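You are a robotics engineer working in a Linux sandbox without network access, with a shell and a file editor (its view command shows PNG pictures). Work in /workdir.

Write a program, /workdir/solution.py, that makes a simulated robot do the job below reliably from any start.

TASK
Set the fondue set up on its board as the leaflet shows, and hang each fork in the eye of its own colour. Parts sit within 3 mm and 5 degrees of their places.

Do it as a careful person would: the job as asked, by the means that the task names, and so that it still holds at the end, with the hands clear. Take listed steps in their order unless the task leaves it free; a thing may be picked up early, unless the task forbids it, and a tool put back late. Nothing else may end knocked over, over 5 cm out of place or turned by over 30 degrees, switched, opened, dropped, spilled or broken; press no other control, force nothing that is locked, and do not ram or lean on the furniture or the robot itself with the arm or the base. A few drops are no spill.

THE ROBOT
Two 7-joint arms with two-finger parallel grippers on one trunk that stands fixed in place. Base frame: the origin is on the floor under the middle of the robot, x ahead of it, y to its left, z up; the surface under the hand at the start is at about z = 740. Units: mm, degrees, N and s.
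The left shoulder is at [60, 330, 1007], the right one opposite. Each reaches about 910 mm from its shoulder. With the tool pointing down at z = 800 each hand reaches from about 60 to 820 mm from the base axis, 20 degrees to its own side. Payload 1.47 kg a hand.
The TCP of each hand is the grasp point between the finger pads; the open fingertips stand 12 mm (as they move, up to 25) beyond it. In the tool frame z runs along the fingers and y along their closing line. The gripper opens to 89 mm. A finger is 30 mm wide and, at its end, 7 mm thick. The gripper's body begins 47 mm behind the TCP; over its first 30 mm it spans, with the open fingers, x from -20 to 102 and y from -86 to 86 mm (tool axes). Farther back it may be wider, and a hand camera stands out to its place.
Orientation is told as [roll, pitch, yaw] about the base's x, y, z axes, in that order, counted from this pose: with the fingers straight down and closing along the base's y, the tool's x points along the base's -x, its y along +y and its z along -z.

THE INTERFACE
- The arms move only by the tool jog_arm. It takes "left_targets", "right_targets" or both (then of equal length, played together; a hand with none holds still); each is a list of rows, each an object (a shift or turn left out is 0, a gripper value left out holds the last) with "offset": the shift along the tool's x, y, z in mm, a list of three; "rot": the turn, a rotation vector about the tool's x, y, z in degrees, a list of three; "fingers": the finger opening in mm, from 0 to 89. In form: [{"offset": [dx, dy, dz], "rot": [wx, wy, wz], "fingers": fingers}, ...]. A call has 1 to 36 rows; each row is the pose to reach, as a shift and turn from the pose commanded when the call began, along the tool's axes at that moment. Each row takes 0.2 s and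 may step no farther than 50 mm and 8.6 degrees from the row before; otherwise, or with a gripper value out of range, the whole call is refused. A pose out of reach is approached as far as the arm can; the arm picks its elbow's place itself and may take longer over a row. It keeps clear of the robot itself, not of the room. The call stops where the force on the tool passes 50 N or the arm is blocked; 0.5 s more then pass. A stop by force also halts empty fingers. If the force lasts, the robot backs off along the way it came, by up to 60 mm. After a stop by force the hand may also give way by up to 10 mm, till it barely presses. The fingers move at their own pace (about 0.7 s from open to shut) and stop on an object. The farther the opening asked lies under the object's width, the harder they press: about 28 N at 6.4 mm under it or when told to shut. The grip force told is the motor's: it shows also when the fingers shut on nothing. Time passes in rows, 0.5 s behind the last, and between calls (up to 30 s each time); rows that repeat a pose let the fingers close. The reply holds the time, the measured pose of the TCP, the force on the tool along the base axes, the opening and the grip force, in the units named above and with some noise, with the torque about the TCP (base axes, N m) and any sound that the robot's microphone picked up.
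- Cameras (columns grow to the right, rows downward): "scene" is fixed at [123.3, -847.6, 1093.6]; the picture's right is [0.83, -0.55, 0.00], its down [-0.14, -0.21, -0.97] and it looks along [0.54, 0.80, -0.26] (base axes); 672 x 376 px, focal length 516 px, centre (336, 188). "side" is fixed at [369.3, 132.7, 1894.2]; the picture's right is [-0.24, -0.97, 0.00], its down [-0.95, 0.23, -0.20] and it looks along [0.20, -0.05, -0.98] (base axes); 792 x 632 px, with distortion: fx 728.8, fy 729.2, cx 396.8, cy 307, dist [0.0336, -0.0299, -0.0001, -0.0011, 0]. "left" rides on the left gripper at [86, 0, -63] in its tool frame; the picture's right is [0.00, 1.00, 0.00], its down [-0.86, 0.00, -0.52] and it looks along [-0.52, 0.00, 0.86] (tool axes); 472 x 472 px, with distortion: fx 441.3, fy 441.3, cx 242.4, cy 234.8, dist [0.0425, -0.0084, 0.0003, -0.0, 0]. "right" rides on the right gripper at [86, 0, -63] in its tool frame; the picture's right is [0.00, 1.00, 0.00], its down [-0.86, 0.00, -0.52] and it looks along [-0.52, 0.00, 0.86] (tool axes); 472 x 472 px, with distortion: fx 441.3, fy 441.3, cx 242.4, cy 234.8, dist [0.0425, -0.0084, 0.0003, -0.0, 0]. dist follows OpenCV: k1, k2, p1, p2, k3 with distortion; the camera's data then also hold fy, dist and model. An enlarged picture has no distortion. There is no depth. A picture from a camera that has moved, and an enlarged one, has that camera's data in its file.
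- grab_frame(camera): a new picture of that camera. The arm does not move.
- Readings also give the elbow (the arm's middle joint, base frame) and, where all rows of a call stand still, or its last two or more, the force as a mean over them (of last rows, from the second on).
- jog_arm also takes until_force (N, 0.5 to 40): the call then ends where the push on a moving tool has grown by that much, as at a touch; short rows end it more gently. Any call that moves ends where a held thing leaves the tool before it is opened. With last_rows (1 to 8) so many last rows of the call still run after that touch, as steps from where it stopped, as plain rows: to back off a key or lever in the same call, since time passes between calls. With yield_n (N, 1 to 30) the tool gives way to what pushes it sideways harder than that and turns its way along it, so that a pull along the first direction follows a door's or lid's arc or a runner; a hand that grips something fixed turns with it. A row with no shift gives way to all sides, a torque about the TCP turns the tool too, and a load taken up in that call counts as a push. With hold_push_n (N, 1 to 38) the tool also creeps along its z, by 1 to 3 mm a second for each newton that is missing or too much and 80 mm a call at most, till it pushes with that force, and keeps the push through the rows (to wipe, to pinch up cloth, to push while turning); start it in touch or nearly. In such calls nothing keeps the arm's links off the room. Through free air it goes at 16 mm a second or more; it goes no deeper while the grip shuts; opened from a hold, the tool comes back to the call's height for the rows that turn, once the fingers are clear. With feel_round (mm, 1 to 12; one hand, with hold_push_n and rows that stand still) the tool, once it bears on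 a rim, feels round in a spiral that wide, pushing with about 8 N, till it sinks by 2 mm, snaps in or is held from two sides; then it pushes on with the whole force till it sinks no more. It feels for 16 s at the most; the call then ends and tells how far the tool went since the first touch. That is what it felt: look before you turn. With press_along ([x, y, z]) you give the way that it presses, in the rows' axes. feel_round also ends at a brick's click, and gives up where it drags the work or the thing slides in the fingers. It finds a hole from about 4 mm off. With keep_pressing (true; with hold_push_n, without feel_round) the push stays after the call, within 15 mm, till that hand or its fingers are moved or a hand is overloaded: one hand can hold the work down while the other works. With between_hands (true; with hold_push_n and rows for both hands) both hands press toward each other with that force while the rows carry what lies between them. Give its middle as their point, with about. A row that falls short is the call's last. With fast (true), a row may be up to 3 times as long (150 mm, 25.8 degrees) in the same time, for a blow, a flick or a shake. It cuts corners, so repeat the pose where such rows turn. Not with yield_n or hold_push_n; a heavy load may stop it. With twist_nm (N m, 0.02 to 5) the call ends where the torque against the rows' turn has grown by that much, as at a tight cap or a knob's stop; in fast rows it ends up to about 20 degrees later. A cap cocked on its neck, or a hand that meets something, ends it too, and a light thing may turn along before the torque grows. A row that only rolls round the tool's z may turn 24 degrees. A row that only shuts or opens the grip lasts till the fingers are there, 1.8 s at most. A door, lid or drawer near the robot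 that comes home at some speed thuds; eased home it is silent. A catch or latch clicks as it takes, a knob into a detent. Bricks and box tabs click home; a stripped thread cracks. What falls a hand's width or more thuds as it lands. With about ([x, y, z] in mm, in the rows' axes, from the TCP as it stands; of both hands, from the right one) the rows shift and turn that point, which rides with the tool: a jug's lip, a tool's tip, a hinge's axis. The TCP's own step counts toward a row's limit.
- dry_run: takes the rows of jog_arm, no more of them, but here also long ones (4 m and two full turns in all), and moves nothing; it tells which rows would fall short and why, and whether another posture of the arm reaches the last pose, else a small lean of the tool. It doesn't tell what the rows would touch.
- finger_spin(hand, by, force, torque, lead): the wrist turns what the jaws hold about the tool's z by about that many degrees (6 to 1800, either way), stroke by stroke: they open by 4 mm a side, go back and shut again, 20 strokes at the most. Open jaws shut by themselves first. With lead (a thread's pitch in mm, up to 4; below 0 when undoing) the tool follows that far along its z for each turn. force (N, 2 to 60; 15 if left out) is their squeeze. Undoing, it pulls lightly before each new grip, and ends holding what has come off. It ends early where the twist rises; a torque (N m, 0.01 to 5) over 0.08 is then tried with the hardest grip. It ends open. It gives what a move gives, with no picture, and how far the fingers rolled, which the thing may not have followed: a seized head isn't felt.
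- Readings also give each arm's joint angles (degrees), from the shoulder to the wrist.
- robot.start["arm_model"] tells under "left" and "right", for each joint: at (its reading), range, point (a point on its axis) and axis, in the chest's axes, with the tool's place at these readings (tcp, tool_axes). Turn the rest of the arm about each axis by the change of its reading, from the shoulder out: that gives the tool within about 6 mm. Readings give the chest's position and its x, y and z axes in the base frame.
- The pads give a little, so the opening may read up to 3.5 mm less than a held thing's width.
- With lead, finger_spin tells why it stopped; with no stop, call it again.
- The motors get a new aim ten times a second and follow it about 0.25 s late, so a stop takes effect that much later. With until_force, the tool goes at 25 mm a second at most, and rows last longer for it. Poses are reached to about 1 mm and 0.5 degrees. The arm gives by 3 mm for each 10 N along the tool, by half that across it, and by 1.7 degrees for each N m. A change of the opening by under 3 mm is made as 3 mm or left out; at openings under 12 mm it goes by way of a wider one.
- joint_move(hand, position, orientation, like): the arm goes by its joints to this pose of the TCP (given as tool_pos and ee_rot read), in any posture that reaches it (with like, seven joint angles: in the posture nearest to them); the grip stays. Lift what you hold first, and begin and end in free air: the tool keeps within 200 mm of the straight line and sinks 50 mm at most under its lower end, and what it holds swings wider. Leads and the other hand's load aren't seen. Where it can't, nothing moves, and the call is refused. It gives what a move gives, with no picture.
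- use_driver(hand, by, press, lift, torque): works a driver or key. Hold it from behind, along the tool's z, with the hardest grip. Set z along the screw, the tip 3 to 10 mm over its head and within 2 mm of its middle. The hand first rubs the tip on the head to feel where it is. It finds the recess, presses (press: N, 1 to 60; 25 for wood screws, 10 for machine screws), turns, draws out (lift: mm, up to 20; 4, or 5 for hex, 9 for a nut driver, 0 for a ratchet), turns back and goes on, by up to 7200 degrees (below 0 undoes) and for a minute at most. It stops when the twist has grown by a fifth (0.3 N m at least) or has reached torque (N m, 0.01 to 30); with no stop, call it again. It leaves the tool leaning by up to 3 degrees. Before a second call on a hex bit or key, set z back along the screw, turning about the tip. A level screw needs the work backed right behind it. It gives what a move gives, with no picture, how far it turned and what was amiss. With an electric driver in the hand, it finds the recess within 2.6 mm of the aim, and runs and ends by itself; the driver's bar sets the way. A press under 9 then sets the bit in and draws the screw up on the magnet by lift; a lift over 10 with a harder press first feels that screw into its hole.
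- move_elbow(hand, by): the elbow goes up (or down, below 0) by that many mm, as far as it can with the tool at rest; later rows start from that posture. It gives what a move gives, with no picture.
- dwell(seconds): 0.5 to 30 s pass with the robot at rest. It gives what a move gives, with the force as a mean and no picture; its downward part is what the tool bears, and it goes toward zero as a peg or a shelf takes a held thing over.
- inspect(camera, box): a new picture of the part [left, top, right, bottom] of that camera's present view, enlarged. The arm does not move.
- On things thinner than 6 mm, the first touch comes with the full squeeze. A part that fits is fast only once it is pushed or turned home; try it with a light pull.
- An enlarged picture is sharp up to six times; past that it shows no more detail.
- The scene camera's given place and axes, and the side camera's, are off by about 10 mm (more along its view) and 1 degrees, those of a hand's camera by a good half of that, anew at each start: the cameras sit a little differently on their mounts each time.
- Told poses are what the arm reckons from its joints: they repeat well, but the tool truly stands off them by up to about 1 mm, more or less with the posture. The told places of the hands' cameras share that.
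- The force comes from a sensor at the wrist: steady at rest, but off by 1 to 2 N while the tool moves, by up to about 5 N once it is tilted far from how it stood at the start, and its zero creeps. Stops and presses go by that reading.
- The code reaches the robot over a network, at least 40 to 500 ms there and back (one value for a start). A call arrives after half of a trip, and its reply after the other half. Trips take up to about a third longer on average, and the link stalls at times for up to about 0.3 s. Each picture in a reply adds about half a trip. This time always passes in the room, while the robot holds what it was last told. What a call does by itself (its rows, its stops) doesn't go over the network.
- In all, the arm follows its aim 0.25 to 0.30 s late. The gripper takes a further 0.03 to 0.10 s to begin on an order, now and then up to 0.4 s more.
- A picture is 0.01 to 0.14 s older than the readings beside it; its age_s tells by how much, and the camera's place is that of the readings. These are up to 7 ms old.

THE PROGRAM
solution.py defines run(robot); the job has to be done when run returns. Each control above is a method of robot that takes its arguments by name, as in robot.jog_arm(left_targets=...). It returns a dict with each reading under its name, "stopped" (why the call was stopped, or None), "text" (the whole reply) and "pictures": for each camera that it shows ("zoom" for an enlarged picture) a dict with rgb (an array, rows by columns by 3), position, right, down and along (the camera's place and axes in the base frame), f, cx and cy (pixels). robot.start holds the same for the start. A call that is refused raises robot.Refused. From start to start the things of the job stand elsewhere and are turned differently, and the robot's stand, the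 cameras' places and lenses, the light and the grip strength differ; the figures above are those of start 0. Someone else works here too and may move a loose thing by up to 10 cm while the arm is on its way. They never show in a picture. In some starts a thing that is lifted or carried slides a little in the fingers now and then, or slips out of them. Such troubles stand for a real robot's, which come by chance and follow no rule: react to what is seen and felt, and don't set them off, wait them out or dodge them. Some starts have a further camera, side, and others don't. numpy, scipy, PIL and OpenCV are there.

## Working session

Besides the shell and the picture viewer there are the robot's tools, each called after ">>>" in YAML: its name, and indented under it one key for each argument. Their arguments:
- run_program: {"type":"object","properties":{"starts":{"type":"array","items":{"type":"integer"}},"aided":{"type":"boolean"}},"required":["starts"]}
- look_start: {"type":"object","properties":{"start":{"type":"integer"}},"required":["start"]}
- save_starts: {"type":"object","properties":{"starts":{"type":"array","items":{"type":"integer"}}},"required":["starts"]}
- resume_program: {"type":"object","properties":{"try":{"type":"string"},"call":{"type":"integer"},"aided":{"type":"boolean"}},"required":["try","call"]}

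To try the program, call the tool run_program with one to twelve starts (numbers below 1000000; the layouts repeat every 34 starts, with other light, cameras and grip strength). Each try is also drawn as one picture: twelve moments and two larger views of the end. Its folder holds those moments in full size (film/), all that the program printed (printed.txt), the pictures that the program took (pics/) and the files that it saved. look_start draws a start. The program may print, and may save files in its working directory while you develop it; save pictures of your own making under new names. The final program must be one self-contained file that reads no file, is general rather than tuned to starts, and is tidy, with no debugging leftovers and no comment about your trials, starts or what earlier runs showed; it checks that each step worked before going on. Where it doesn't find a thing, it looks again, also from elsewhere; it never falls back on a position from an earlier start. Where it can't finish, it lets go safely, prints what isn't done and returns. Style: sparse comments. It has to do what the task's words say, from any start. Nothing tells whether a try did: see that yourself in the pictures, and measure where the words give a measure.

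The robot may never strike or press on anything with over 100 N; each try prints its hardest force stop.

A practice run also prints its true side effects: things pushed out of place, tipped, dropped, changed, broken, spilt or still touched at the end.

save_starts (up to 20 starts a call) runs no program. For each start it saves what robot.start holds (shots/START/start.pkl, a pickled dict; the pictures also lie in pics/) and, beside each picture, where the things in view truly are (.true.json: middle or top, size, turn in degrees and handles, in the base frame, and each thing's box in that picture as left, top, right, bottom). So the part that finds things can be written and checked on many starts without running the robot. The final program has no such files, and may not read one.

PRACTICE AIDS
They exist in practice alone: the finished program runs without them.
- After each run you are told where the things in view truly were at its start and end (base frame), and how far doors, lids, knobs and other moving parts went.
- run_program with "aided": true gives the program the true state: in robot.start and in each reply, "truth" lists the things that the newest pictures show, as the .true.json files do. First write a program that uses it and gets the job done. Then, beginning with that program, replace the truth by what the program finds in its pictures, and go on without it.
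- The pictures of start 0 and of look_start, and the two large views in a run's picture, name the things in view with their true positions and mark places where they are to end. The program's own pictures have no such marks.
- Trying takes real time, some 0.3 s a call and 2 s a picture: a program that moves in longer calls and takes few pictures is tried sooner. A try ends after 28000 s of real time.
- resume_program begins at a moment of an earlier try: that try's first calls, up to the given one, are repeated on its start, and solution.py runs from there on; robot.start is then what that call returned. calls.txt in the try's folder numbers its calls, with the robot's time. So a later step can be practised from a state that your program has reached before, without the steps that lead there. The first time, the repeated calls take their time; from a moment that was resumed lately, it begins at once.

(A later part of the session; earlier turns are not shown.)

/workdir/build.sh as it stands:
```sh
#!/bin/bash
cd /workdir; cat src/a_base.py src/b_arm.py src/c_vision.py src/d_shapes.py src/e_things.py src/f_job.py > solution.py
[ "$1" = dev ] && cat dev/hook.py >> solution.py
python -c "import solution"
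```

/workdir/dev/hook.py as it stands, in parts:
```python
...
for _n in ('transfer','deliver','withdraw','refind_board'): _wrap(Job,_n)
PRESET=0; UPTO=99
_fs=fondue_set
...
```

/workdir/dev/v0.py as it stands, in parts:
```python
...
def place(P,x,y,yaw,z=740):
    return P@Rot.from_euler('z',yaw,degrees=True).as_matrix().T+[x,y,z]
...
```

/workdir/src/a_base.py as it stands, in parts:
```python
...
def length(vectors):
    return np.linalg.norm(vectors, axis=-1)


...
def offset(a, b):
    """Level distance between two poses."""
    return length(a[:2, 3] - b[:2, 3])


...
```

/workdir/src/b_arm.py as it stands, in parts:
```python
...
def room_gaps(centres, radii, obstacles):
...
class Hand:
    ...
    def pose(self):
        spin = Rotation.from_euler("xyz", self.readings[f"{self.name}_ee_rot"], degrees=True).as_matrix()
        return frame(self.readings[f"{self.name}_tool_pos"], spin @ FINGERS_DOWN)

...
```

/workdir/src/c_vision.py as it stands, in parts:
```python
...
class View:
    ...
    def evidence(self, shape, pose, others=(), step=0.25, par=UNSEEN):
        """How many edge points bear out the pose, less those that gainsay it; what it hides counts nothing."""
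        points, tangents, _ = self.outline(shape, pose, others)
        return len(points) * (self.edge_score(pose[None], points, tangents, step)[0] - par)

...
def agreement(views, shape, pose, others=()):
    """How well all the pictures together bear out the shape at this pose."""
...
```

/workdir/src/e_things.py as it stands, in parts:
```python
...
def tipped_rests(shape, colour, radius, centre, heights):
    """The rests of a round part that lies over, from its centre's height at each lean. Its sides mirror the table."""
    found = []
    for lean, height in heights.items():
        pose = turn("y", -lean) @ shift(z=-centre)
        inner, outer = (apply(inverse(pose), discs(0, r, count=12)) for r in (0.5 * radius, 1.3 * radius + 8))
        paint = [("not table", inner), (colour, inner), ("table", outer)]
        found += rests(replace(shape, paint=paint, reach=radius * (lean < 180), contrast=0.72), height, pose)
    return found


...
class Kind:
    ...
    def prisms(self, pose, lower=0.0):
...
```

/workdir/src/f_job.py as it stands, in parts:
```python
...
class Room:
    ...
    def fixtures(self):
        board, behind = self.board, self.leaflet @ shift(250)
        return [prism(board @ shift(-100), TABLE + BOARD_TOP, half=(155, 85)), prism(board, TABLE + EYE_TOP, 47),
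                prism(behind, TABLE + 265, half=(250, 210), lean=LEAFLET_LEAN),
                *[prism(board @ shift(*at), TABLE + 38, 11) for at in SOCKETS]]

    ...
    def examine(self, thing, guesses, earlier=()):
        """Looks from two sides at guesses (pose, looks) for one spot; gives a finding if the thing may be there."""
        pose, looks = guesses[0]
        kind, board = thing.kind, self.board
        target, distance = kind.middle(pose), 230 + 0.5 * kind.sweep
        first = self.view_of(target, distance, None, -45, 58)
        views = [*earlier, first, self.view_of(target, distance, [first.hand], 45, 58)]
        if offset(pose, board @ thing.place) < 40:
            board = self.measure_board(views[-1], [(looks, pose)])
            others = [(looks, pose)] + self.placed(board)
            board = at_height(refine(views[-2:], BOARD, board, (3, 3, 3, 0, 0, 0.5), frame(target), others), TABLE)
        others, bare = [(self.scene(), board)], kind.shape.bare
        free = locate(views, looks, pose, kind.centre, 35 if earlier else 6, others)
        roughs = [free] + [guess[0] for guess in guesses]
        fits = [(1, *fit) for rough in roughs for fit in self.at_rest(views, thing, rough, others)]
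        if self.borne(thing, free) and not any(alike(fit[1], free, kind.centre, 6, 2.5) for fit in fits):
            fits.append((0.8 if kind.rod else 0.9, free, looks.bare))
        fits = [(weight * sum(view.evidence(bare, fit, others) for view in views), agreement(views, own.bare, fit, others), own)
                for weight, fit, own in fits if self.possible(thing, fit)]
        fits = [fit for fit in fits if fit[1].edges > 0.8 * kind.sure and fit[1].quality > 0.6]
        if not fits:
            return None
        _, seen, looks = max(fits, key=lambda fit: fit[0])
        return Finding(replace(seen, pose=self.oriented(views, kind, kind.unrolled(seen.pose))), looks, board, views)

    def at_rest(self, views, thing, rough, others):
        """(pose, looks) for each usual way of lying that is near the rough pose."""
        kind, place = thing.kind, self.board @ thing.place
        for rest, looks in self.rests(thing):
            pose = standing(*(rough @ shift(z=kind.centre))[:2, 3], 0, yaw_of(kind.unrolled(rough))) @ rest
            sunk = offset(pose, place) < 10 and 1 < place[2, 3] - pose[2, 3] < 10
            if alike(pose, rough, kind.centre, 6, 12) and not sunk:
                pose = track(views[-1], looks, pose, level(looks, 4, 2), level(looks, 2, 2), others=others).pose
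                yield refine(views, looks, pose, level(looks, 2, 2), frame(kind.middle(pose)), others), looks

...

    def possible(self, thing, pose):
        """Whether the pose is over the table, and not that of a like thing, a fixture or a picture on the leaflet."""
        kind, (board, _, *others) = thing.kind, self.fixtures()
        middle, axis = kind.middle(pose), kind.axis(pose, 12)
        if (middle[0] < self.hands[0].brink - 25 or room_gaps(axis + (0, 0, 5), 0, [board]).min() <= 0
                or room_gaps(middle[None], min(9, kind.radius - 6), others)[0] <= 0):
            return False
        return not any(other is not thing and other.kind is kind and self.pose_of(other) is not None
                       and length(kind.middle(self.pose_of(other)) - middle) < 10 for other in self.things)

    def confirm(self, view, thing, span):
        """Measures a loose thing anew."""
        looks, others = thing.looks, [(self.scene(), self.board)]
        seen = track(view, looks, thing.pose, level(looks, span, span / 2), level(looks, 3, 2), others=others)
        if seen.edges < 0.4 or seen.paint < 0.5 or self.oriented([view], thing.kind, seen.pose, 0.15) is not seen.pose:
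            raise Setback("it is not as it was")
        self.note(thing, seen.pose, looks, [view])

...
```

```bash
cd /workdir && ls runs | tail -8; cat runs/020*/out.txt | cut -c1-200 | head -120; cat dev/w13.py; cat dev/vt.py
```

```text
018_start58
018_start62
018_start63
018_start64
018_start65
018_start66
019_start58
020_start58
[27 327s] board found [ 588.9 -101.6  740. ] -88.9 err[-2.8  3.4  0. ] 0.86/1.00 0.75/1.00 0.32/0.48
[42 353s] mount right [ 4.4 -1.2  3.1 -0.1 -0.2  0.3] err[-1. -0.  0.] 0.78/1.00 0.77/1.00 0.68/1.00 0.77/1.00 0.77/0.97
[60 382s] mount left [ 3.4 -3.2 -3.4  0.   0.   0.7] err[-1.  -0.1  0. ] 0.77/1.00 0.74/1.00 0.68/1.00 0.81/1.00 0.75/0.95
[92 444s] brink [np.float64(324.0), np.float64(324.0)] leaflet [780.8  22.9] missing ['snuffer'] 
[102 463s]   examine snuffer 4 [ 699. -510.  753.] e1.09 p0.71 lean 129 err[-9.4 -0.4 31. ] 
[102 463s]   found snuffer loose rel [569.4  95.5 -34. ] lean 129.0 yaw -88.0 err[-9.4 -0.4 31. ] 
[102 463s] snuffer right tilt 11 margin 30
[107 476s]   confirm 0.75/0.85 err[-9.8 -0.3 31. ]
[109 478s]   confirm 0.77/0.87 err[-10.1   0.1  31. ]
[112 484s]   picked gap 37.4 force 21.5
[118 504s]   set down snuffer [ 580.  -510.   769.9] lean 129
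[130 522s]   examine snuffer 3 [ 571. -511.  753.] e0.66 p0.74 lean 129 err[ 9.4 -0.1 33. ] 
[139 535s]   examine snuffer 1 [ 482. -380.  773.] e0.79 p0.74 lean 112 err[-87.9 132.9  52.8] 
[139 535s]   found snuffer loose rel [ 433.9 -110.6  -14.2] lean 112.1 yaw 174.4 err[-87.9 132.9  52.8] 
[139 535s] snuffer right tilt 72 margin 18
[143 542s]   confirm 0.51/0.77 err[-75.2 127.2  52.8]
[145 544s]   SETBACK look snuffer in confirm: it is not as it was 0.32/0.83
[159 567s]   examine snuffer 2 [ 571. -511.  753.] e0.65 p0.75 lean 129 err[ 9.2  0.1 33. ] 
[168 581s]   examine snuffer 2 [ 480. -378.  773.] e0.75 p0.74 lean 110 err[-77.9 132.5  50.8] 
[168 581s]   found snuffer loose rel [ 434.3 -100.6  -16.2] lean 110.2 yaw 174.5 err[-77.9 132.5  50.8] 
[168 581s] snuffer right tilt 70 margin 22
[172 591s]   confirm 0.48/0.83 err[-69.1 128.1  50.8]
[174 593s]   SETBACK look snuffer in confirm: it is not as it was 0.31/0.90
[188 615s]   examine snuffer 2 [ 572. -511.  753.] e0.66 p0.75 lean 129 err[ 9.2  0.1 33. ] 
[197 630s]   examine snuffer 1 [ 478. -378.  773.] e0.72 p0.76 lean 109 err[-78.5 132.1  53.6] 
[197 630s]   found snuffer loose rel [ 434.8 -101.2  -13.4] lean 109.1 yaw 176.3 err[-78.5 132.1  53.6] 
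[197 630s] snuffer right tilt 69 margin 30
[201 640s]   confirm 0.46/0.83 err[-69.9 126.4  53.6]
[203 642s]   SETBACK look snuffer in confirm: it is not as it was 0.32/0.90
[217 663s]   examine snuffer 2 [ 571. -511.  753.] e0.64 p0.76 lean 129 err[ 9.1 -0.2 33. ] 
[226 677s]   examine snuffer 1 [ 483. -379.  773.] e0.67 p0.77 lean 107 err[-77.6 133.4  53.8] 
[238 698s]   examine snuffer 1 [ 538. -238.  773.] e0.77 p0.75 lean 118 err[-42.7 289.1  32.9] 
[238 698s]   found snuffer loose rel [278.2 -63.8 -34.1] lean 117.9 yaw 174.6 err[-42.7 289.1  32.9] 
[238 698s]   SETBACK find snuffer in transfer: no hand can take it to its place 
[250 728s]   examine snuffer 1 [ 502. -224.  753.] None 
[264 752s]   examine snuffer 2 [ 571. -511.  753.] e0.65 p0.77 lean 129 err[ 9.1 -0.6 33. ] 
[275 768s]   examine snuffer 3 [634.  -7. 773.] e0.54 p0.89 lean 137 err[ 13.  444.5 170. ] 
[283 780s]   examine snuffer 1 [ 480. -416.  753.] None 
[295 798s]   examine snuffer 1 [ 700. -340.  753.] None 
[305 814s]   examine snuffer 1 [ 721. -314.  771.] None 
[316 832s]   examine snuffer 2 [584. -53. 773.] None 
[325 845s]   examine snuffer 2 [ 544. -134.  773.] None 
[337 866s]   examine snuffer 4 [632. -54. 773.] e0.66 p0.98 lean 174 err[ 18.7 442.  160.7] 
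[347 882s]   examine snuffer 5 [683. -77. 753.] None 
[368 920s]   examine snuffer 4 [ 589. -372.  753.] None 
[375 930s]   examine snuffer 1 [ 712. -235.  773.] None 
[386 948s]   examine snuffer 6 [ 568. -171.  773.] e0.66 p0.99 lean 171 err[ -9.7 387.6 162.5] 
[396 966s]   examine snuffer 3 [ 656. -119.  773.] None 
[409 988s]   examine snuffer 1 [656. 306. 773.] None 
[429 1009s]   examine snuffer 3 [422. 281. 753.] None 
[458 1045s]   examine snuffer 3 [417. 246. 773.] None 
[466 1058s]   examine snuffer 1 [414. 204. 773.] None 
[474 1073s]   examine snuffer 1 [466. 227. 753.] None 
[490 1098s]   examine snuffer 6 [711. 758. 753.] None 
[508 1127s]   examine snuffer 2 [826. 760. 753.] None 
[514 1135s]   found snuffer loose rel [125.9  -0.7  93.7] lean 174.4 yaw 89.5 err[ 18.7 442.  160.7] 
[514 1135s]   SETBACK find snuffer in transfer: no hand can take it to its place 
[522 1158s]   examine snuffer 1 [589.  57. 805.] None 
[534 1177s]   examine snuffer 1 [425. 181. 753.] None 
[547 1195s]   examine snuffer 8 [ 563. -172.  773.] e0.58 p0.99 lean 165 err[ -8.7 388.  160.9] 
[565 1220s]   examine snuffer 3 [ 641. -105.  773.] None 
[598 1251s]   examine snuffer 4 [ 593. -178.  773.] e0.57 p0.97 lean 169 err[ -8.  387.7 161.1] 
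[612 1276s]   examine snuffer 1 [669. 294. 773.] None 
[631 1296s]   examine snuffer 3 [421. 262. 773.] None 
[649 1328s]   examine snuffer 1 [414. 204. 773.] None 
[665 1353s]   examine snuffer 4 [702. 756. 773.] None 
[676 1369s]   examine snuffer 1 [826. 760. 753.] None 
[684 1380s]   examine snuffer 2 [780. 758. 773.] None 
[701 1408s]   examine snuffer 2 [ 613. -202.  753.] None 
[712 1427s]   examine snuffer 2 [ 571. -511.  753.] e0.65 p0.74 lean 129 err[ 9.  -0.2 33. ] 
[721 1443s]   examine snuffer 1 [ 500. -223.  753.] None 
[729 1455s]   examine snuffer 1 [ 700. -340.  753.] None 
[743 1478s]   examine snuffer 3 [586. -54. 773.] None 
[754 1498s]   examine snuffer 4 [634. -55. 773.] e0.74 p0.98 lean 173 err[ 21.1 440.9 160.4] 
[754 1498s]   found snuffer loose rel [127.1   1.7  93.4] lean 172.5 yaw 89.8 err[ 21.1 440.9 160.4] 
[754 1498s]   SETBACK find snuffer in transfer: no hand can take it to its place 
[768 1528s]   examine snuffer 6 [ 681. -116.  773.] None 
[775 1538s]   examine snuffer 3 [627. -30. 773.] e0.87 p0.98 lean 171 err[ 21.9 441.2 159.2] 
[775 1538s]   found snuffer loose rel [126.8   2.5  92.2] lean 170.9 yaw 86.3 err[ 21.9 441.2 159.2] 
[775 1538s]   SETBACK find snuffer in transfer: no hand can take it to its place 
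[794 1571s]   examine snuffer 2 [653. -89. 773.] e0.63 p1.00 lean 166 err[ 20.4 441.1 161.8] 
[824 1599s]   examine snuffer 7 [ 561. -172.  773.] e0.60 p1.00 lean 164 err[ -8.2 386.8 160.6] 
[853 1629s]   examine snuffer 6 [ 606. -166.  753.] e0.54 p0.95 lean 140 err[ -9.3 385.  165. ] 
[867 1657s]   examine snuffer 1 [663. 298. 773.] None 
[886 1677s]   examine snuffer 2 [421. 262. 773.] None 
[904 1708s]   examine snuffer 2 [414. 204. 773.] None 
[920 1734s]   examine snuffer 4 [713. 758. 753.] None 
[931 1749s]   examine snuffer 2 [814. 749. 773.] None 
[940 1765s]   examine snuffer 1 [668. 402. 753.] None 
[955 1790s]   examine snuffer 4 [ 653. -120.  773.] None 
[969 1811s]   examine snuffer 2 [ 571. -511.  753.] e0.67 p0.73 lean 129 err[ 9.4  0.  33. ] 
[978 1825s]   examine snuffer 2 [ 500. -223.  753.] None 
[988 1840s]   examine snuffer 2 [ 702. -346.  773.] None 
[1000 1860s]   examine snuffer 2 [587. -53. 773.] None 
[1008 1872s]   examine snuffer 1 [ 548. -134.  773.] e0.54 p1.00 lean 162 err[ -6.1 386.8 166.3] 
[1018 1891s]   examine snuffer 4 [634. -54. 773.] e0.67 p1.00 lean 175 err[ 21.9 440.3 159.2] 
[1018 1891s]   found snuffer loose rel [127.7   2.5  92.2] lean 174.8 yaw 89.2 err[ 21.9 440.3 159.2] 
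[1018 1891s]   SETBACK find snuffer in transfer: no hand can take it to its place 
[1032 1920s]   examine snuffer 6 [ 680. -117.  773.] None 
[1039 1930s]   examine snuffer 3 [626. -29. 773.] e0.65 p0.94 lean 137 err[ 20.4 440.9 156.6] 
[1052 1948s]   examine snuffer 7 [ 563. -172.  773.] None 
[1063 1966s]   examine snuffer 1 [660. -71. 773.] e0.76 p1.00 lean 176 err[ 52.7 423.5 159.5] 
[1063 1966s]   found snuffer loose rel [144.8  33.1  92.5] lean 175.6 yaw 89.4 err[ 52.7 423.5 159.5] 
[1063 1966s]   SETBACK find snuffer in transfer: no hand can take it to its place 
[1071 1988s]   examine snuffer 1 [589.  57. 805.] None 
[1105 2019s]   examine snuffer 1 [ 587. -163.  753.] None 
[1115 2037s]   examine snuffer 1 [ 583. -211.  753.] None 
[1129 2061s]   examine snuffer 7 [ 543. -161.  773.] e0.55 p1.00 lean 165 err[ -8.9 388.2 162.5] 
[1147 2084s]   examine snuffer 1 [ 646. -158.  773.] None 
[1179 2114s]   examine snuffer 2 [643. -96. 773.] e0.63 p1.00 lean 175 err[ 53.1 423.8 159.3] 
[1200 2138s]   examine snuffer 1 [662. 300. 773.] None 
[1219 2158s]   examine snuffer 2 [421. 262. 773.] None 
[1227 2173s]   examine snuffer 1 [324. 377. 773.] None 
[1242 2199s]   examine snuffer 1 [998. 288. 753.] None 
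[1254 2222s]   examine snuffer 1 [414. 204. 773.] None 
[1270 2249s]   examine snuffer 5 [711. 758. 753.] None 
[1288 2279s]   examine snuffer 2 [827. 760. 753.] None 
[1296 2289s]   examine snuffer 1 [780. 757. 773.] None 
[1313 2317s]   examine snuffer 2 [ 614. -202.  753.] None 
[1324 2334s]   examine snuffer 2 [ 571. -511.  753.] e0.65 p0.74 lean 129 err[ 9.2 -0.1 33. ] 
# all examines on logs, also those of searches
from w1 import *
import vt
for r in sorted(glob.glob(sys.argv[1])):
    if not os.path.exists(r+'/log.pkl'): continue
    V=logged(r,'examine','find'); i=0; last=None
    while i<len(V):
        a=V[i]
        if a.tag.startswith('find') or i+1>=len(V) or V[i+1].tag!=a.tag or not np.array_equal(V[i+1].l['extra'].get('pose'),a.l['extra']['pose']): last=a; i+=1; continue
        b=V[i+1]; i+=2; n=a.l['extra']['n_earlier']
        if len(sys.argv)>2 and not n: continue
        J,T=state(a); t=T[a.tag.split()[1]]; pose=a.l['extra']['pose']; J.hands=[a.hand]; a.hand.brink=float(open(r+'/out.txt').read().split('brink [np.float64(')[1][:5]); t.pose=t.sits=None
        for o in J.things:
            if o.pose is not None and 'leg' in o.name and abs(o.pose[2,3]-745)<.1: o.holder=[prism(o.pose,TABLE+25,28)]
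        looks=min(J.rests(t),key=lambda x:abs(x[0][2,3]-pose[2,3])+abs(lean_of(x[0])-lean_of(pose)))[1] if n else t.kind.shape.bare
        q=[a,b]; J.view_of=lambda *x,**k:q.pop(0); t0=time.time()
        try: F=J.examine(t,[(pose,looks)],[last] if n else [])
        except Setback as e: print(r[-2:],a.l['call'],t.name,e); continue
        TT=[x for v in (a,b) for x in v.l['truth'] if x['name']==tname(t.name)]; P=F and F.seen.pose; k=t.kind
        me=apply(pose if P is None else P,[(30*(k.shape is POT),0,np.mean(k.extent))])[0]
        x=min(TT,key=lambda x:length(x['centre']-me)) if TT else None
        d=length(x['centre']-me) if x else -1
        print(r[-2:],a.l['call'],t.name,n,'NONE' if F is None else 'e%.2f p%.2f z%.1f lean %.0f'%(F.seen.edges,F.seen.paint,P[2,3]-TABLE,lean_of(P)),'| d %.1f'%d,x and x['tilt'],flush=True)
    del V
import sys,time; sys.path[:0]=['/workdir/dev']
from lg import *
exec(''.join(open('/workdir/src/'+f).read() for f in ('a_base.py','b_arm.py','c_vision.py','d_shapes.py','e_things.py','f_job.py')))
np.set_printoptions(precision=2,suppress=True,linewidth=190)
class FH:
    def __init__(s,n): s.name=n; s.mount=np.eye(4); s.balance=np.ones(3,np.float32)
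def views(run,want=None):
    L=load(run); H={n:FH(n) for n in('left','right')}; V=[]
    for l in L:
        if want and not any(w in l['tag'] for w in want): continue
        h=H[l['hand']]; r=l['read']; h.gap=r[h.name+'_finger_gap']; h.pose=frame(r[h.name+'_tool_pos'])
        v=View(l['pic'],h); v.tag=l['tag']; v.l=l; V.append(v)
    return V,H
FORK={c:fork_shape(c) for c in EYES}
SH={'fondue board':BOARD,'burner bowl':BOWL,'fuel tin':TIN,'burner cover':COVER,'burner snuffer':SNUFFER,'stove leg':LEG,'stove ring':RING,'fondue pot':POT,'splash guard':GUARD,**{c+' fondue fork':FORK[c] for c in EYES}}
NM=dict(bowl='burner bowl',tin='fuel tin',cover='burner cover',snuffer='burner snuffer',leg='stove leg',ring='stove ring',pot='fondue pot',guard='splash guard',**{c:c+' fondue fork' for c in EYES})
LIE=turn('y',-90); OLDFORK=shift(-57.5)@LIE
def tpose(t):
    c=np.array(t['centre']); z=t['foot_top_z'][0]; n=t['name']
    if n=='stove ring': return standing(c[0],c[1],c[2]-4,t['yaw'])@shift(0,-9.7)
    if n=='fondue pot': return standing(c[0],c[1],z,t['yaw']-90)@shift(-30)
    if 'fork' in n: return standing(*c,t['yaw']+90)@OLDFORK
    if 'board' in n: return standing(c[0],c[1],z,t['yaw'])@shift(100)
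    return standing(c[0],c[1],z,0)
def draw(v,shape,pose,sc=1,im=None,col=(255,0,255),others=(),gamma=1):
    if im is None: im=cv2.resize((v.rgb[...,::-1]**gamma*255).astype(np.uint8),None,fx=sc,fy=sc,interpolation=cv2.INTER_CUBIC)
    P=v.outline(shape,pose,others,6)[0]
    for u in (v.project(apply(pose,P))+.5)*sc-.5:
        cv2.circle(im,(int(u[0]*16),int(u[1]*16)),10,col,-1,cv2.LINE_AA,4)
    return im
RUNS=['/workdir/runs/011_start%d'%i for i in (2,3,4,6,8,22)]+['/workdir/runs/009_start30']
def tr(v,name): return [tpose(t) for t in v.l['truth'] if t['name']==name]
def calib(V,H,verbose=False):
    for n,h in H.items():
        S=[v for v in V if v.hand is h and v.tag=='survey']; h.balance=white_balance(S[0])
        B=[v for v in V if v.hand is h and v.tag=='board']+[S[2],S[3]]; T=tr(B[0],'fondue board')[0]
        B=[v for v in B if tr(v,'fondue board') and offset(tr(v,'fondue board')[0],T)<2]
        ss=[track(v,BOARD,T,level(BOARD,18,3,12),(10,10,10,1,1,3)) for v in B]
        keep=[i for i,s in enumerate(ss) if s.share>.3 and s.edges>.35]
        if not keep: continue
        flat=standing(*ss[keep[0]].pose[:3,3],yaw_of(ss[keep[0]].pose))
        poses=[ss[i].pose for i in keep]
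        pose,corr,mis=calibrate([B[i] for i in keep],BOARD,poses,at_height(flat,TABLE)); h.mount=corr
        if verbose: print(n,len(keep),'mount',as_six(corr),'mis %.2f'%mis,'err',as_six(inverse(T@shift(-100))@pose@shift(-100))[[0,1,5]],[(round(float(s.edges),2),round(float(s.share),2)) for s in ss],np.array([judge(B[i],BOARD,pose).edges for i in keep]))
import functools,pickle,os
def ready(r,*want):
    V,H=views(r,want); f='/workdir/dev/cal_%s.pkl'%os.path.basename(r)
    if os.path.exists(f):
        for n,(m,b) in pickle.load(open(f,'rb')).items(): H[n].mount,H[n].balance=m,b
    else:
        V2,H2=views(r,('survey','board')); calib(V2,H2)
        for n in H: H[n].mount,H[n].balance=H2[n].mount,H2[n].balance
        pickle.dump({n:(h.mount,h.balance) for n,h in H.items()},open(f,'wb'))
    return V
def crop(v,shape,pose,size=400,gamma=.7,others=(),pad=1.15):
    P=v.project(apply(pose,v.outline(shape,pose,others,3)[0])); lo,hi=P.min(0),P.max(0); c=(lo+hi)/2; w=(hi-lo).max()*pad+8; sc=size/w
    M=np.array([[sc,0,size/2-sc*c[0]],[0,sc,size/2-sc*c[1]]]); im=cv2.warpAffine((v.rgb[...,::-1]**gamma*255).astype(np.uint8),M,(size,size),flags=cv2.INTER_CUBIC)
    for u in v.project(apply(pose,v.outline(shape,pose,others,9/sc)[0]))@M[:,:2].T+M[:,2]:
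        cv2.circle(im,(int(u[0]*16),int(u[1]*16)),14,(255,0,255) ,-1,cv2.LINE_AA,4)
    return im
def label(im,t): cv2.putText(im,t,(4,14),0,.45,(0,255,255),1,cv2.LINE_AA); return im
def logged(r,*want):
    """views of a run of the real program, with its own calibration"""
    V,H=views(r,want)
    last=load_last(r)
    for n,(m,b) in last['mounts'].items(): H[n].mount,H[n].balance=m,b
    return V
def load_last(r): return pickle.load(open(rundir(r)+'/log.pkl','rb'))[-1]['extra']
def state(v):
    e=v.l['extra']; J=Job.__new__(Job); J.surveyed=True; J.parked=set(); J.board=e['board']; J.leaflet=e['leaflet']; J.things=fondue_set(J.board)
    for t in J.things: t.pose,t.sits=e['things'][t.name]
    return J,{t.name.replace(' ','_'):t for t in J.things}
```

```bash
cd /workdir && python - <<'E'
import re
p='src/f_job.py'; s=open(p).read()
s=s.replace('''            fits.append((0.8 if kind.rod else 0.9, free, looks.bare))
        fits = [(weight * sum(view.evidence(bare, fit, others) for view in views), agreement(views, own.bare, fit, others), own)
                for weight, fit, own in fits if self.possible(thing, fit)]
''','''            fits.append((0.8 if kind.rod else 0.9, free, replace(looks.bare, contrast=1)))
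        fits = [(weight * sum(view.evidence(bare, fit, others) for view in views),
                 agreement(views, own if own.contrast < 1 else own.bare, fit, others), own)
                for weight, fit, own in fits if self.possible(thing, fit)]
''')
old=s[s.index('    def possible(self'):s.index('    def confirm(self')]
new='''    def possible(self, thing, pose):
        """Whether the pose is over the table, and not that of another thing, a fixture or a picture on the leaflet."""
        kind, (board, tree, *others) = thing.kind, self.fixtures()
        middle, axis = kind.middle(pose), kind.axis(pose, 12)
        others += [prism for other in self.things if other is not thing and other.pose is not None
                   for prism in other.kind.prisms(other.pose)]
        if (middle[0] < self.hands[0].brink - 25 or room_gaps(axis + (0, 0, 5), 0, [board]).min() <= 0
                or room_gaps(middle[None], min(9, kind.radius - 6), others)[0] <= 0
                or (not kind.rod and room_gaps(middle[None] * (1, 1, 0), 5, [tree])[0] <= 0)):
            return False
        return not any(other.kind is kind and length(kind.middle(self.board @ other.sits) - middle) < 10
                       for other in self.things if other.sits is not None)

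'''
s=s.replace(old,new)
old='''            sunk = offset(pose, place) < 10 and 1 < place[2, 3] - pose[2, 3] < 10
'''
print(old in s)
open(p,'w').write(s)
p='src/e_things.py'; s=open(p).read()
s=s.replace('contrast=0.72','contrast=0.62')
open(p,'w').write(s)
E
grep -n "pose = None\|\.pose, thing.pose\|thing.pose, " src/f_job.py; cd dev; OMP_NUM_THREADS=1 timeout 560 python w13.py '/workdir/runs/020*' 2>&1 | head -90
```

```text
True
221:        thing.pose, thing.looks = pose, looks
324:        seen = track(view, looks, thing.pose, level(looks, span, span / 2), level(looks, 3, 2), others=others)
384:        return [thing.kind.viewpoint(thing.pose, tool), tool @ shift(z=-LOOK_BACK), tool]
402:        kind, start, obstacles = thing.kind, thing.pose, self.obstacles(but=thing)
429:            way = [shift(z=50) @ thing.pose, raised]
489:        if offset(thing.pose, planned) > 9:
583:        kind, planned, direct = thing.kind, thing.pose, self.plan_direct(thing)
587:        origin, thing.pose, lifted = thing.pose, None, None
58 98 snuffer 1 e1.26 p0.81 z20.0 lean 129 | d 0.5 129
58 126 snuffer 1 e0.77 p0.83 z20.0 lean 129 | d 0.6 129
58 134 snuffer 1 e0.57 p0.74 z39.8 lean 112 | d 152.6 129
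58 155 snuffer 1 e0.76 p0.83 z20.0 lean 129 | d 0.8 129
58 163 snuffer 1 e0.54 p0.74 z37.8 lean 110 | d 146.3 129
58 184 snuffer 1 e0.77 p0.83 z20.0 lean 129 | d 0.8 129
58 192 snuffer 1 NONE | d 163.2 129
58 213 snuffer 1 e0.74 p0.84 z20.0 lean 129 | d 0.6 129
58 221 snuffer 1 NONE | d 159.3 129
58 234 snuffer 1 NONE | d 275.1 129
58 246 snuffer 1 NONE | d 294.3 129
58 260 snuffer 1 e0.75 p0.84 z20.0 lean 129 | d 0.5 129
58 272 snuffer 1 NONE | d 508.8 129
58 279 snuffer 1 NONE | d 131.8 129
58 291 snuffer 1 NONE | d 214.3 129
58 301 snuffer 1 NONE | d 247.9 129
58 312 snuffer 1 NONE | d 459.8 129
58 321 snuffer 1 NONE | d 378.6 129
58 331 snuffer 1 NONE | d 462.3 129
58 344 snuffer 1 NONE | d 449.4 129
58 364 snuffer 1 NONE | d 139.3 129
58 371 snuffer 1 NONE | d 310.9 129
58 382 snuffer 1 NONE | d 340.5 129
58 392 snuffer 1 NONE | d 401.0 129
58 403 snuffer 1 NONE | d 820.4 129
58 414 snuffer 1 NONE | d 806.0 129
58 443 snuffer 1 NONE | d 773.2 129
58 462 snuffer 1 NONE | d 732.4 129
58 470 snuffer 1 NONE | d 746.5 129
58 485 snuffer 1 NONE | d 1275.8 129
58 500 snuffer 1 NONE | d 1296.0 129
58 518 snuffer 0 NONE | d 570.8 129
58 530 snuffer 1 NONE | d 706.7 129
58 542 snuffer 1 NONE | d 338.9 129
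58 554 snuffer 1 NONE | d 412.7 129
58 571 snuffer 1 NONE | d 334.8 129
58 608 snuffer 1 NONE | d 810.3 129
58 617 snuffer 1 NONE | d 787.2 129
58 645 snuffer 1 NONE | d 732.3 129
58 660 snuffer 1 NONE | d 1275.1 129
58 672 snuffer 1 NONE | d 1295.8 129
58 680 snuffer 1 NONE | d 1286.6 129
58 697 snuffer 1 NONE | d 311.0 129
58 708 snuffer 1 e0.75 p0.82 z20.0 lean 129 | d 0.6 129
58 717 snuffer 1 NONE | d 295.8 129
58 725 snuffer 1 NONE | d 214.2 129
58 738 snuffer 1 NONE | d 458.1 129
58 750 snuffer 1 NONE | d 461.7 129
58 765 snuffer 1 NONE | d 410.2 129
58 771 snuffer 1 NONE | d 485.9 129
58 783 snuffer 1 NONE | d 430.4 129
58 819 snuffer 1 NONE | d 339.1 129
58 831 snuffer 1 NONE | d 347.4 129
58 863 snuffer 1 NONE | d 814.1 129
58 872 snuffer 1 NONE | d 787.2 129
58 900 snuffer 1 NONE | d 732.2 129
58 915 snuffer 1 NONE | d 1276.5 129
58 927 snuffer 1 NONE | d 1283.3 129
58 936 snuffer 1 NONE | d 918.9 129
58 951 snuffer 1 NONE | d 399.5 129
58 965 snuffer 1 e0.77 p0.82 z20.0 lean 129 | d 0.7 129
58 974 snuffer 1 NONE | d 296.4 129
58 984 snuffer 1 NONE | d 211.3 129
58 996 snuffer 1 NONE | d 459.8 129
58 1004 snuffer 1 NONE | d 377.6 129
```

```bash
cd /workdir && python - <<'E'
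p='src/f_job.py'; s=open(p).read()
old='''        others += [prism for other in self.things if other is not thing and other.pose is not None
                   for prism in other.kind.prisms(other.pose)]
'''
new='''        loose = [other for other in self.things if other is not thing and other.sits is None and other.pose is not None]
        others += [prism for other in loose for prism in other.kind.prisms(other.pose)]
'''
assert old in s
open(p,'w').write(s.replace(old,new))
E
./build.sh dev && sed -i 's/^PRESET=0/PRESET=3/' solution.py; cd dev; (OMP_NUM_THREADS=1 timeout 500 python w13.py '/workdir/runs/018*' > o18.txt 2>&1 &) ; OMP_NUM_THREADS=1 timeout 500 python w13.py '/workdir/runs/01[67]*' > o17.txt 2>&1; sleep 20; cat o17.txt o18.txt | cut -c1-90 | head -150
```

```text
52 81 burner bowl 0 e0.94 p0.96 z20.0 lean 0 | d 1.1 0
52 108 fuel tin 0 e1.00 p1.00 z24.0 lean 0 | d 1.1 0
52 135 burner cover 0 e0.84 p1.00 z46.0 lean 0 | d 0.5 0
52 164 snuffer 0 e0.83 p0.98 z54.0 lean 0 | d 1.6 0
52 193 snuffer 0 e0.79 p0.75 z54.0 lean 0 | d 1.2 0
52 221 snuffer 0 e0.78 p0.75 z54.0 lean 0 | d 1.5 0
52 252 leg 1 0 e0.58 p0.94 z20.0 lean 0 | d 0.7 0
52 280 leg 2 0 e0.58 p0.95 z20.0 lean 0 | d 1.0 0
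52 308 leg 3 0 e0.59 p0.95 z20.0 lean 0 | d 0.6 0
52 338 stove ring 0 e0.66 p0.89 z90.0 lean 0 | d 10.5 0
52 366 pot 0 e0.95 p0.62 z90.0 lean 0 | d 1.1 0
52 393 splash guard 0 e0.82 p0.76 z149.0 lean 0 | d 1.7 0
52 426 green fork 0 e0.73 p0.90 z180.0 lean 0 | d 0.6 0
52 467 yellow fork 0 e0.76 p0.91 z180.0 lean 0 | d 1.2 0
52 506 blue fork 0 e0.77 p0.91 z180.0 lean 0 | d 0.6 0
52 532 red fork 1 e0.81 p1.00 z21.0 lean 90 | d 0.0 90
52 575 red fork 0 e0.74 p0.91 z180.0 lean 0 | d 1.0 0
52 616 white fork 0 e0.70 p0.76 z180.0 lean 0 | d 1.1 0
52 655 purple fork 0 e0.72 p0.92 z180.0 lean 0 | d -1.0 None
53 81 burner bowl 0 e0.93 p0.96 z20.0 lean 0 | d 1.2 0
53 126 fuel tin 0 e1.00 p1.00 z24.0 lean 0 | d 1.1 0
53 154 burner cover 0 e0.83 p1.00 z46.0 lean 0 | d 0.7 0
53 180 snuffer 1 e0.85 p0.93 z0.0 lean 0 | d 0.5 0
53 209 snuffer 0 e0.79 p0.89 z54.0 lean 0 | d 0.8 0
53 238 leg 1 0 e0.62 p0.96 z20.0 lean 0 | d 0.5 0
53 266 leg 2 0 e0.59 p0.95 z20.0 lean 0 | d 0.4 0
53 294 leg 3 0 e0.59 p0.94 z20.0 lean 0 | d 0.6 0
53 324 stove ring 0 e0.69 p0.89 z90.0 lean 0 | d 10.1 0
53 351 pot 0 e0.93 p0.66 z90.0 lean 0 | d 0.6 0
53 378 splash guard 0 e0.80 p0.87 z149.0 lean 0 | d 1.3 0
53 413 green fork 0 e0.75 p0.89 z180.0 lean 0 | d 0.6 0
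53 453 yellow fork 0 e0.73 p0.94 z180.0 lean 0 | d 0.5 0
53 490 blue fork 0 e0.75 p0.90 z180.0 lean 0 | d 0.8 0
53 527 red fork 0 e0.78 p0.90 z180.0 lean 0 | d 0.7 0
53 561 white fork 0 e0.69 p0.89 z180.0 lean 0 | d 0.5 0
53 595 purple fork 0 e0.74 p0.94 z180.0 lean 0 | d -1.0 None
54 81 burner bowl 0 e0.88 p0.93 z20.0 lean 0 | d 0.4 0
54 108 fuel tin 0 e0.99 p1.00 z24.0 lean 0 | d 0.2 0
54 135 burner cover 0 e0.80 p1.00 z46.0 lean 0 | d 0.8 0
54 166 snuffer 0 e0.77 p1.00 z54.0 lean 0 | d 1.8 0
54 195 leg 1 0 e0.51 p0.95 z20.0 lean 0 | d 0.7 0
54 224 leg 2 0 e0.53 p0.96 z20.0 lean 0 | d 1.4 0
54 252 leg 3 0 e0.51 p0.95 z20.0 lean 0 | d 1.1 0
54 283 stove ring 0 e0.66 p0.88 z90.0 lean 0 | d 10.5 0
54 312 pot 0 e0.94 p0.63 z90.0 lean 0 | d 0.6 0
54 350 splash guard 0 e0.77 p0.78 z149.0 lean 0 | d 1.5 0
54 389 green fork 0 e0.72 p0.89 z180.0 lean 0 | d 1.1 0
54 429 yellow fork 0 e0.71 p0.92 z180.0 lean 0 | d 1.6 0
54 461 blue fork 0 e0.67 p0.99 z180.0 lean 0 | d 1.2 0
54 494 red fork 0 e0.68 p0.94 z180.0 lean 0 | d 1.3 0
54 535 white fork 0 e0.71 p0.87 z180.0 lean 0 | d 0.9 0
54 572 purple fork 0 e0.71 p0.91 z180.0 lean 0 | d -1.0 None
55 81 burner bowl 0 e0.84 p0.96 z20.0 lean 0 | d 0.6 0
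55 121 fuel tin 0 e1.00 p1.00 z24.0 lean 0 | d 0.9 0
55 148 burner cover 0 e0.78 p1.00 z46.0 lean 0 | d 0.4 0
55 178 snuffer 0 e0.78 p0.96 z54.0 lean 0 | d 0.7 0
55 207 leg 1 0 e0.61 p0.96 z20.0 lean 0 | d 0.1 0
55 235 leg 2 0 e0.57 p0.96 z20.0 lean 0 | d 0.6 0
55 263 leg 3 0 e0.61 p0.94 z20.0 lean 0 | d 0.3 0
55 294 stove ring 0 e0.67 p0.89 z90.0 lean 0 | d 9.9 0
55 315 pot 1 e0.98 p0.64 z-0.0 lean 0 | d 1.1 0
55 342 pot 0 e0.93 p0.55 z90.0 lean 0 | d 0.7 0
55 368 splash guard 0 e0.78 p0.73 z149.0 lean 0 | d 0.3 0
55 401 green fork 0 e0.72 p0.88 z180.0 lean 0 | d 0.9 0
55 439 yellow fork 0 e0.74 p0.97 z180.0 lean 0 | d 0.9 0
55 476 blue fork 0 e0.73 p0.92 z180.0 lean 0 | d 1.1 0
55 511 red fork 0 e0.75 p0.94 z180.0 lean 0 | d 1.0 0
55 548 white fork 0 e0.69 p0.75 z180.0 lean 0 | d 1.2 0
55 586 purple fork 0 e0.76 p0.88 z180.0 lean 0 | d -1.0 None
56 157 leg 1 0 e0.50 p0.96 z20.0 lean 0 | d 0.1 0
56 242 pot 0 e0.93 p0.72 z90.0 lean 0 | d 1.3 0
56 329 purple fork 1 e0.83 p1.00 z21.0 lean 90 | d -1.0 None
56 391 purple fork 1 e0.83 p1.00 z21.0 lean 90 | d -1.0 None
56 453 purple fork 1 e0.82 p1.00 z21.0 lean 90 | d -1.0 None
56 515 purple fork 1 e0.81 p1.00 z21.0 lean 90 | d -1.0 None
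56 577 purple fork 1 e0.83 p1.00 z21.0 lean 90 | d -1.0 None
57 143 snuffer 0 e0.80 p0.99 z54.0 lean 0 | d 1.1 0
57 195 leg 1 0 e0.57 p0.94 z20.0 lean 0 | d 0.8 0
57 282 pot 0 e0.95 p0.68 z90.0 lean 0 | d 0.5 0
58 180 leg 2 1 e0.53 p0.99 z6.0 lean 90 | d 2.9 90
58 195 leg 2 1 NONE | d 53.2 0
58 209 leg 2 1 e0.67 p0.95 z57.2 lean 138 | d 25.3 90
58 223 leg 2 1 NONE | d 53.2 0
58 238 leg 2 1 NONE | d 88.2 0
58 249 leg 2 1 NONE | d 2.6 0
58 292 leg 3 1 NONE | d 232.9 90
58 305 leg 3 1 NONE | d 195.0 90
58 318 leg 3 1 e0.51 p0.99 z6.0 lean 90 | d 3.1 90
58 329 leg 3 1 e0.46 p0.76 z26.0 lean 90 | d 200.6 90
58 341 leg 3 1 e0.52 p0.99 z6.0 lean 90 | d 3.1 90
58 355 leg 3 1 NONE | d 208.8 90
58 369 leg 3 1 e0.62 p0.97 z4.8 lean 51 | d 25.2 90
58 383 leg 3 1 NONE | d 208.8 90
58 397 leg 3 1 e0.66 p0.95 z56.3 lean 135 | d 24.9 90
58 411 leg 3 1 NONE | d 209.1 90
58 426 leg 3 1 NONE | d 85.8 0
58 437 leg 3 1 e0.51 p0.99 z6.0 lean 90 | d 3.0 90
58 448 leg 3 1 e0.46 p0.76 z26.0 lean 90 | d 199.0 90
58 461 leg 3 1 NONE | d 84.8 0
58 479 leg 3 1 NONE | d 87.4 0
58 490 leg 3 1 e0.53 p0.99 z6.0 lean 90 | d 3.0 90
58 504 leg 3 1 NONE | d 209.5 90
58 519 leg 3 1 NONE | d 84.6 0
59 242 pot 0 e0.94 p0.63 z90.0 lean 0 | d 1.2 0
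60 162 leg 1 0 e0.56 p0.95 z20.0 lean 0 | d 0.6 0
60 249 pot 0 e0.94 p0.62 z90.0 lean 0 | d 0.6 0
60 275 pot 0 e0.95 p0.66 z90.0 lean 0 | d 0.5 0
61 195 leg 3 1 e0.78 p0.91 z5.0 lean 0 | d 0.3 0
61 262 pot 0 e0.93 p0.67 z90.0 lean 0 | d 1.2 0
61 319 green fork 1 e0.81 p1.00 z21.0 lean 90 | d 0.3 90
61 440 red fork 0 e0.67 p0.98 z180.0 lean 0 | d 0.7 0
61 494 purple fork 1 e0.78 p1.00 z21.0 lean 90 | d -1.0 None
58 79 burner bowl 1 e0.98 p0.96 z-0.0 lean 0 | d 0.2 0
58 162 snuffer 1 e0.78 p1.00 z0.0 lean 0 | d 0.7 0
58 193 snuffer 1 NONE | d 254.3 129
58 201 snuffer 1 NONE | d 254.3 129
58 208 snuffer 1 NONE | d 464.8 129
58 219 snuffer 1 NONE | d 239.3 129
58 232 snuffer 1 NONE | d 171.4 129
58 244 snuffer 1 NONE | d 367.2 129
58 265 snuffer 1 NONE | d 372.1 129
58 278 snuffer 1 NONE | d 481.9 129
58 291 snuffer 1 NONE | d 375.2 129
58 313 snuffer 1 NONE | d 374.7 129
58 325 snuffer 1 NONE | d 259.1 129
58 337 snuffer 1 NONE | d 524.8 129
58 348 snuffer 1 NONE | d 217.3 129
58 364 snuffer 1 NONE | d 212.2 129
58 377 snuffer 1 NONE | d 203.8 129
62 240 pot 0 e0.92 p0.58 z90.0 lean 0 | d 0.9 0
63 74 burner bowl 0 NONE | d 138.8 0
63 90 burner bowl 0 NONE | d 138.8 0
63 106 burner bowl 0 NONE | d 138.8 0
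63 114 burner bowl 0 NONE | d 138.8 0
63 122 burner bowl 0 NONE | d 138.8 0
63 130 burner bowl 0 NONE | d 138.8 0
63 148 burner bowl 0 e0.63 p0.92 z20.0 lean 0 | d 134.4 0
63 164 burner bowl 0 e0.62 p0.92 z20.0 lean 0 | d 134.5 0
64 100 fuel tin 0 e0.99 p1.00 z21.1 lean 3 | d 3.6 0
64 151 burner cover 1 e0.98 p1.00 z0.0 lean 0 | d 0.8 0
64 236 leg 2 1 e0.78 p0.89 z5.0 lean 0 | d 0.6 0
64 324 pot 0 e0.87 p0.63 z90.0 lean 0 | d 0.9 0
65 180 leg 2 0 e0.61 p0.94 z20.0 lean 0 | d 0.9 0
65 263 pot 0 e0.94 p0.62 z90.0 lean 0 | d 0.8 0
66 121 burner cover 1 e0.97 p0.92 z-0.0 lean 0 | d 0.8 0
66 269 pot 0 e0.92 p0.55 z90.0 lean 0 | d 0.7 0
66 314 green fork 1 e0.80 p1.00 z21.0 lean 90 | d 1.0 90
66 425 red fork 0 NONE | d 133.1 88
66 438 red fork 1 e0.84 p1.00 z6.5 lean 90 | d 1.1 88
66 485 red fork 1 e0.84 p1.00 z6.5 lean 90 | d 0.5 88
```

>>> resume_program:
  try: "runs/018_start58"
  call: 182
  aided: true

```text
start 58: the program ran to its end; ended at 2778 s after 1626 calls; force stops 0; side effects: none; picture: runs/021_start58/film.png
truly, at the start (base frame, mm): fondue board middle [590.0, -5.0, 812.0], turned -89.0 degrees; stove leg middle [705.0, -243.0, 785.0], turned -84.0 degrees; stove leg middle [709.0, -283.0, 785.0], turned -84.0 degrees; stove leg middle [713.0, -323.0, 785.0], turned -84.0 degrees; burner bowl middle [413.0, 81.0, 753.0], turned 56.0 degrees; fuel tin middle [408.0, -65.0, 756.0], turned 85.0 degrees; burner cover middle [404.0, -174.0, 747.0], turned 38.0 degrees; burner snuffer middle [777.0, -478.0, 752.0], turned 157.0 degrees; stove ring middle [420.0, 231.0, 756.0], turned -93.0 degrees; fondue pot middle [618.0, 493.0, 775.0], turned -131.0 degrees; splash guard middle [642.0, 249.0, 753.0], turned -84.0 degrees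; red fondue fork middle [554.0, -346.0, 761.0], turned -99.0 degrees; yellow fondue fork middle [569.0, -246.0, 761.0], turned -99.0 degrees; green fondue fork middle [543.0, -414.0, 761.0], turned -99.0 degrees; blue fondue fork middle [559.0, -313.0, 761.0], turned -99.0 degrees; white fondue fork middle [564.0, -279.0, 761.0], turned -99.0 degrees
truly, at the end (base frame, mm): fondue board middle [590.0, -5.0, 812.0], turned -89.0 degrees; stove leg middle [557.0, 111.0, 800.0], turned -51.0 degrees; stove leg middle [558.0, 4.0, 800.0], turned -90.0 degrees; stove leg middle [650.0, 58.0, 800.0], turned -52.0 degrees; burner bowl middle [588.0, 57.0, 773.0], turned 61.0 degrees; fuel tin middle [590.0, 56.0, 780.0], turned 107.0 degrees; burner cover middle [589.0, 56.0, 793.0], turned 66.0 degrees; burner snuffer middle [589.0, 57.0, 806.0], turned 134.0 degrees; stove ring middle [598.0, 58.0, 834.0], turned -90.0 degrees; fondue pot middle [559.0, 58.0, 864.0], turned -90.0 degrees; splash guard middle [588.0, 57.0, 902.0], turned -133.0 degrees; red fondue fork middle [591.0, -141.0, 862.0], turned 94.0 degrees; yellow fondue fork middle [623.0, -122.0, 862.0], turned 125.0 degrees; green fondue fork middle [622.0, -86.0, 862.0], turned 98.0 degrees; blue fondue fork middle [526.0, -116.0, 817.0], turned 140.0 degrees; white fondue fork middle [560.0, -86.0, 862.0], turned 131.0 degrees
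73]    [stopped] left the tool moved [ 72. 193. 296.] gap 0.0
[373]   SETBACK sight blue_fork in deliver: slip 
[454]   found blue fork loose rel [ 33.6 -26.8 -13.7] lean 12.1 yaw -67.8 err[11.   4.2 55.3] 
[466]   SETBACK sight blue_fork in sight: it cannot be made out between the pads 0.61/1.00 0.35/1.00
[472]   set down blue fork [ 563.5 -103.2  906.3] lean 12
[585]   found blue fork loose rel [ 38.2 -33.6 -56.5] lean 33.6 yaw -75.2 err[31.3  8.5 46.5] 
[585]   SETBACK find blue_fork in transfer: no hand can take it to its place 
[646]   found blue fork loose rel [ 38.  -33.4 -56.6] lean 34.4 yaw -74.9 err[31.5  8.7 46.4] 
[646]   SETBACK find blue_fork in transfer: no hand can take it to its place 
[758]   found blue fork loose rel [ 38.1 -34.1 -56.1] lean 32.4 yaw -74.0 err[30.7  8.5 46.9] 
[758]   SETBACK find blue_fork in transfer: no hand can take it to its place 
[870]   found blue fork loose rel [ 38.2 -33.5 -56.7] lean 34.6 yaw -75.1 err[31.4  8.5 46.3] 
[870]   SETBACK find blue_fork in transfer: no hand can take it to its place 
[975]   found blue fork loose rel [ 38.2 -33.5 -56.6] lean 34.1 yaw -74.9 err[31.4  8.4 46.4] 
[975]   SETBACK find blue_fork in transfer: no hand can take it to its place 
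[1088]   SETBACK find blue_fork in find: it is not to be seen 0.16/0.81 0.15/0.80 0.38/1.00 0.30/0.94 0.17/0.78 0.17/0.78
[1121]   found blue fork loose rel [ 38.6 -31.8 -55.4] lean 132.7 yaw 99.1 err[33.   8.1 47.6] 
[1128]   SETBACK look blue_fork in confirm: it is not as it was 0.47/1.00
[1259]   found blue fork loose rel [ 38.1 -33.5 -56.2] lean 33.8 yaw -74.5 err[31.4  8.5 46.8] 
[1259]   SETBACK find blue_fork in transfer: no hand can take it to its place 
[1320]   found blue fork loose rel [ 39.2 -35.  -59.4] lean 35.0 yaw -75.8 err[29.9  7.5 43.6] 
[1320]   SETBACK find blue_fork in transfer: no hand can take it to its place 
[1424]   found blue fork loose rel [ 38.1 -33.6 -56.5] lean 34.1 yaw -74.9 err[31.2  8.5 46.5] 
[1424]   SETBACK find blue_fork in transfer: no hand can take it to its place 
[1485]   found blue fork loose rel [ 38.2 -33.4 -56.5] lean 34.2 yaw -74.9 err[31.5  8.4 46.5] 
[1485]   SETBACK find blue_fork in transfer: no hand can take it to its place 
[1546]   found blue fork loose rel [ 38.2 -33.3 -56.7] lean 35.0 yaw -75.3 err[31.5  8.5 46.3] 
[1546]   SETBACK find blue_fork in transfer: no hand can take it to its place 
The blue fork is not in place: no hand can take it to its place
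Not done: blue fork
rss 494 time 2778
```

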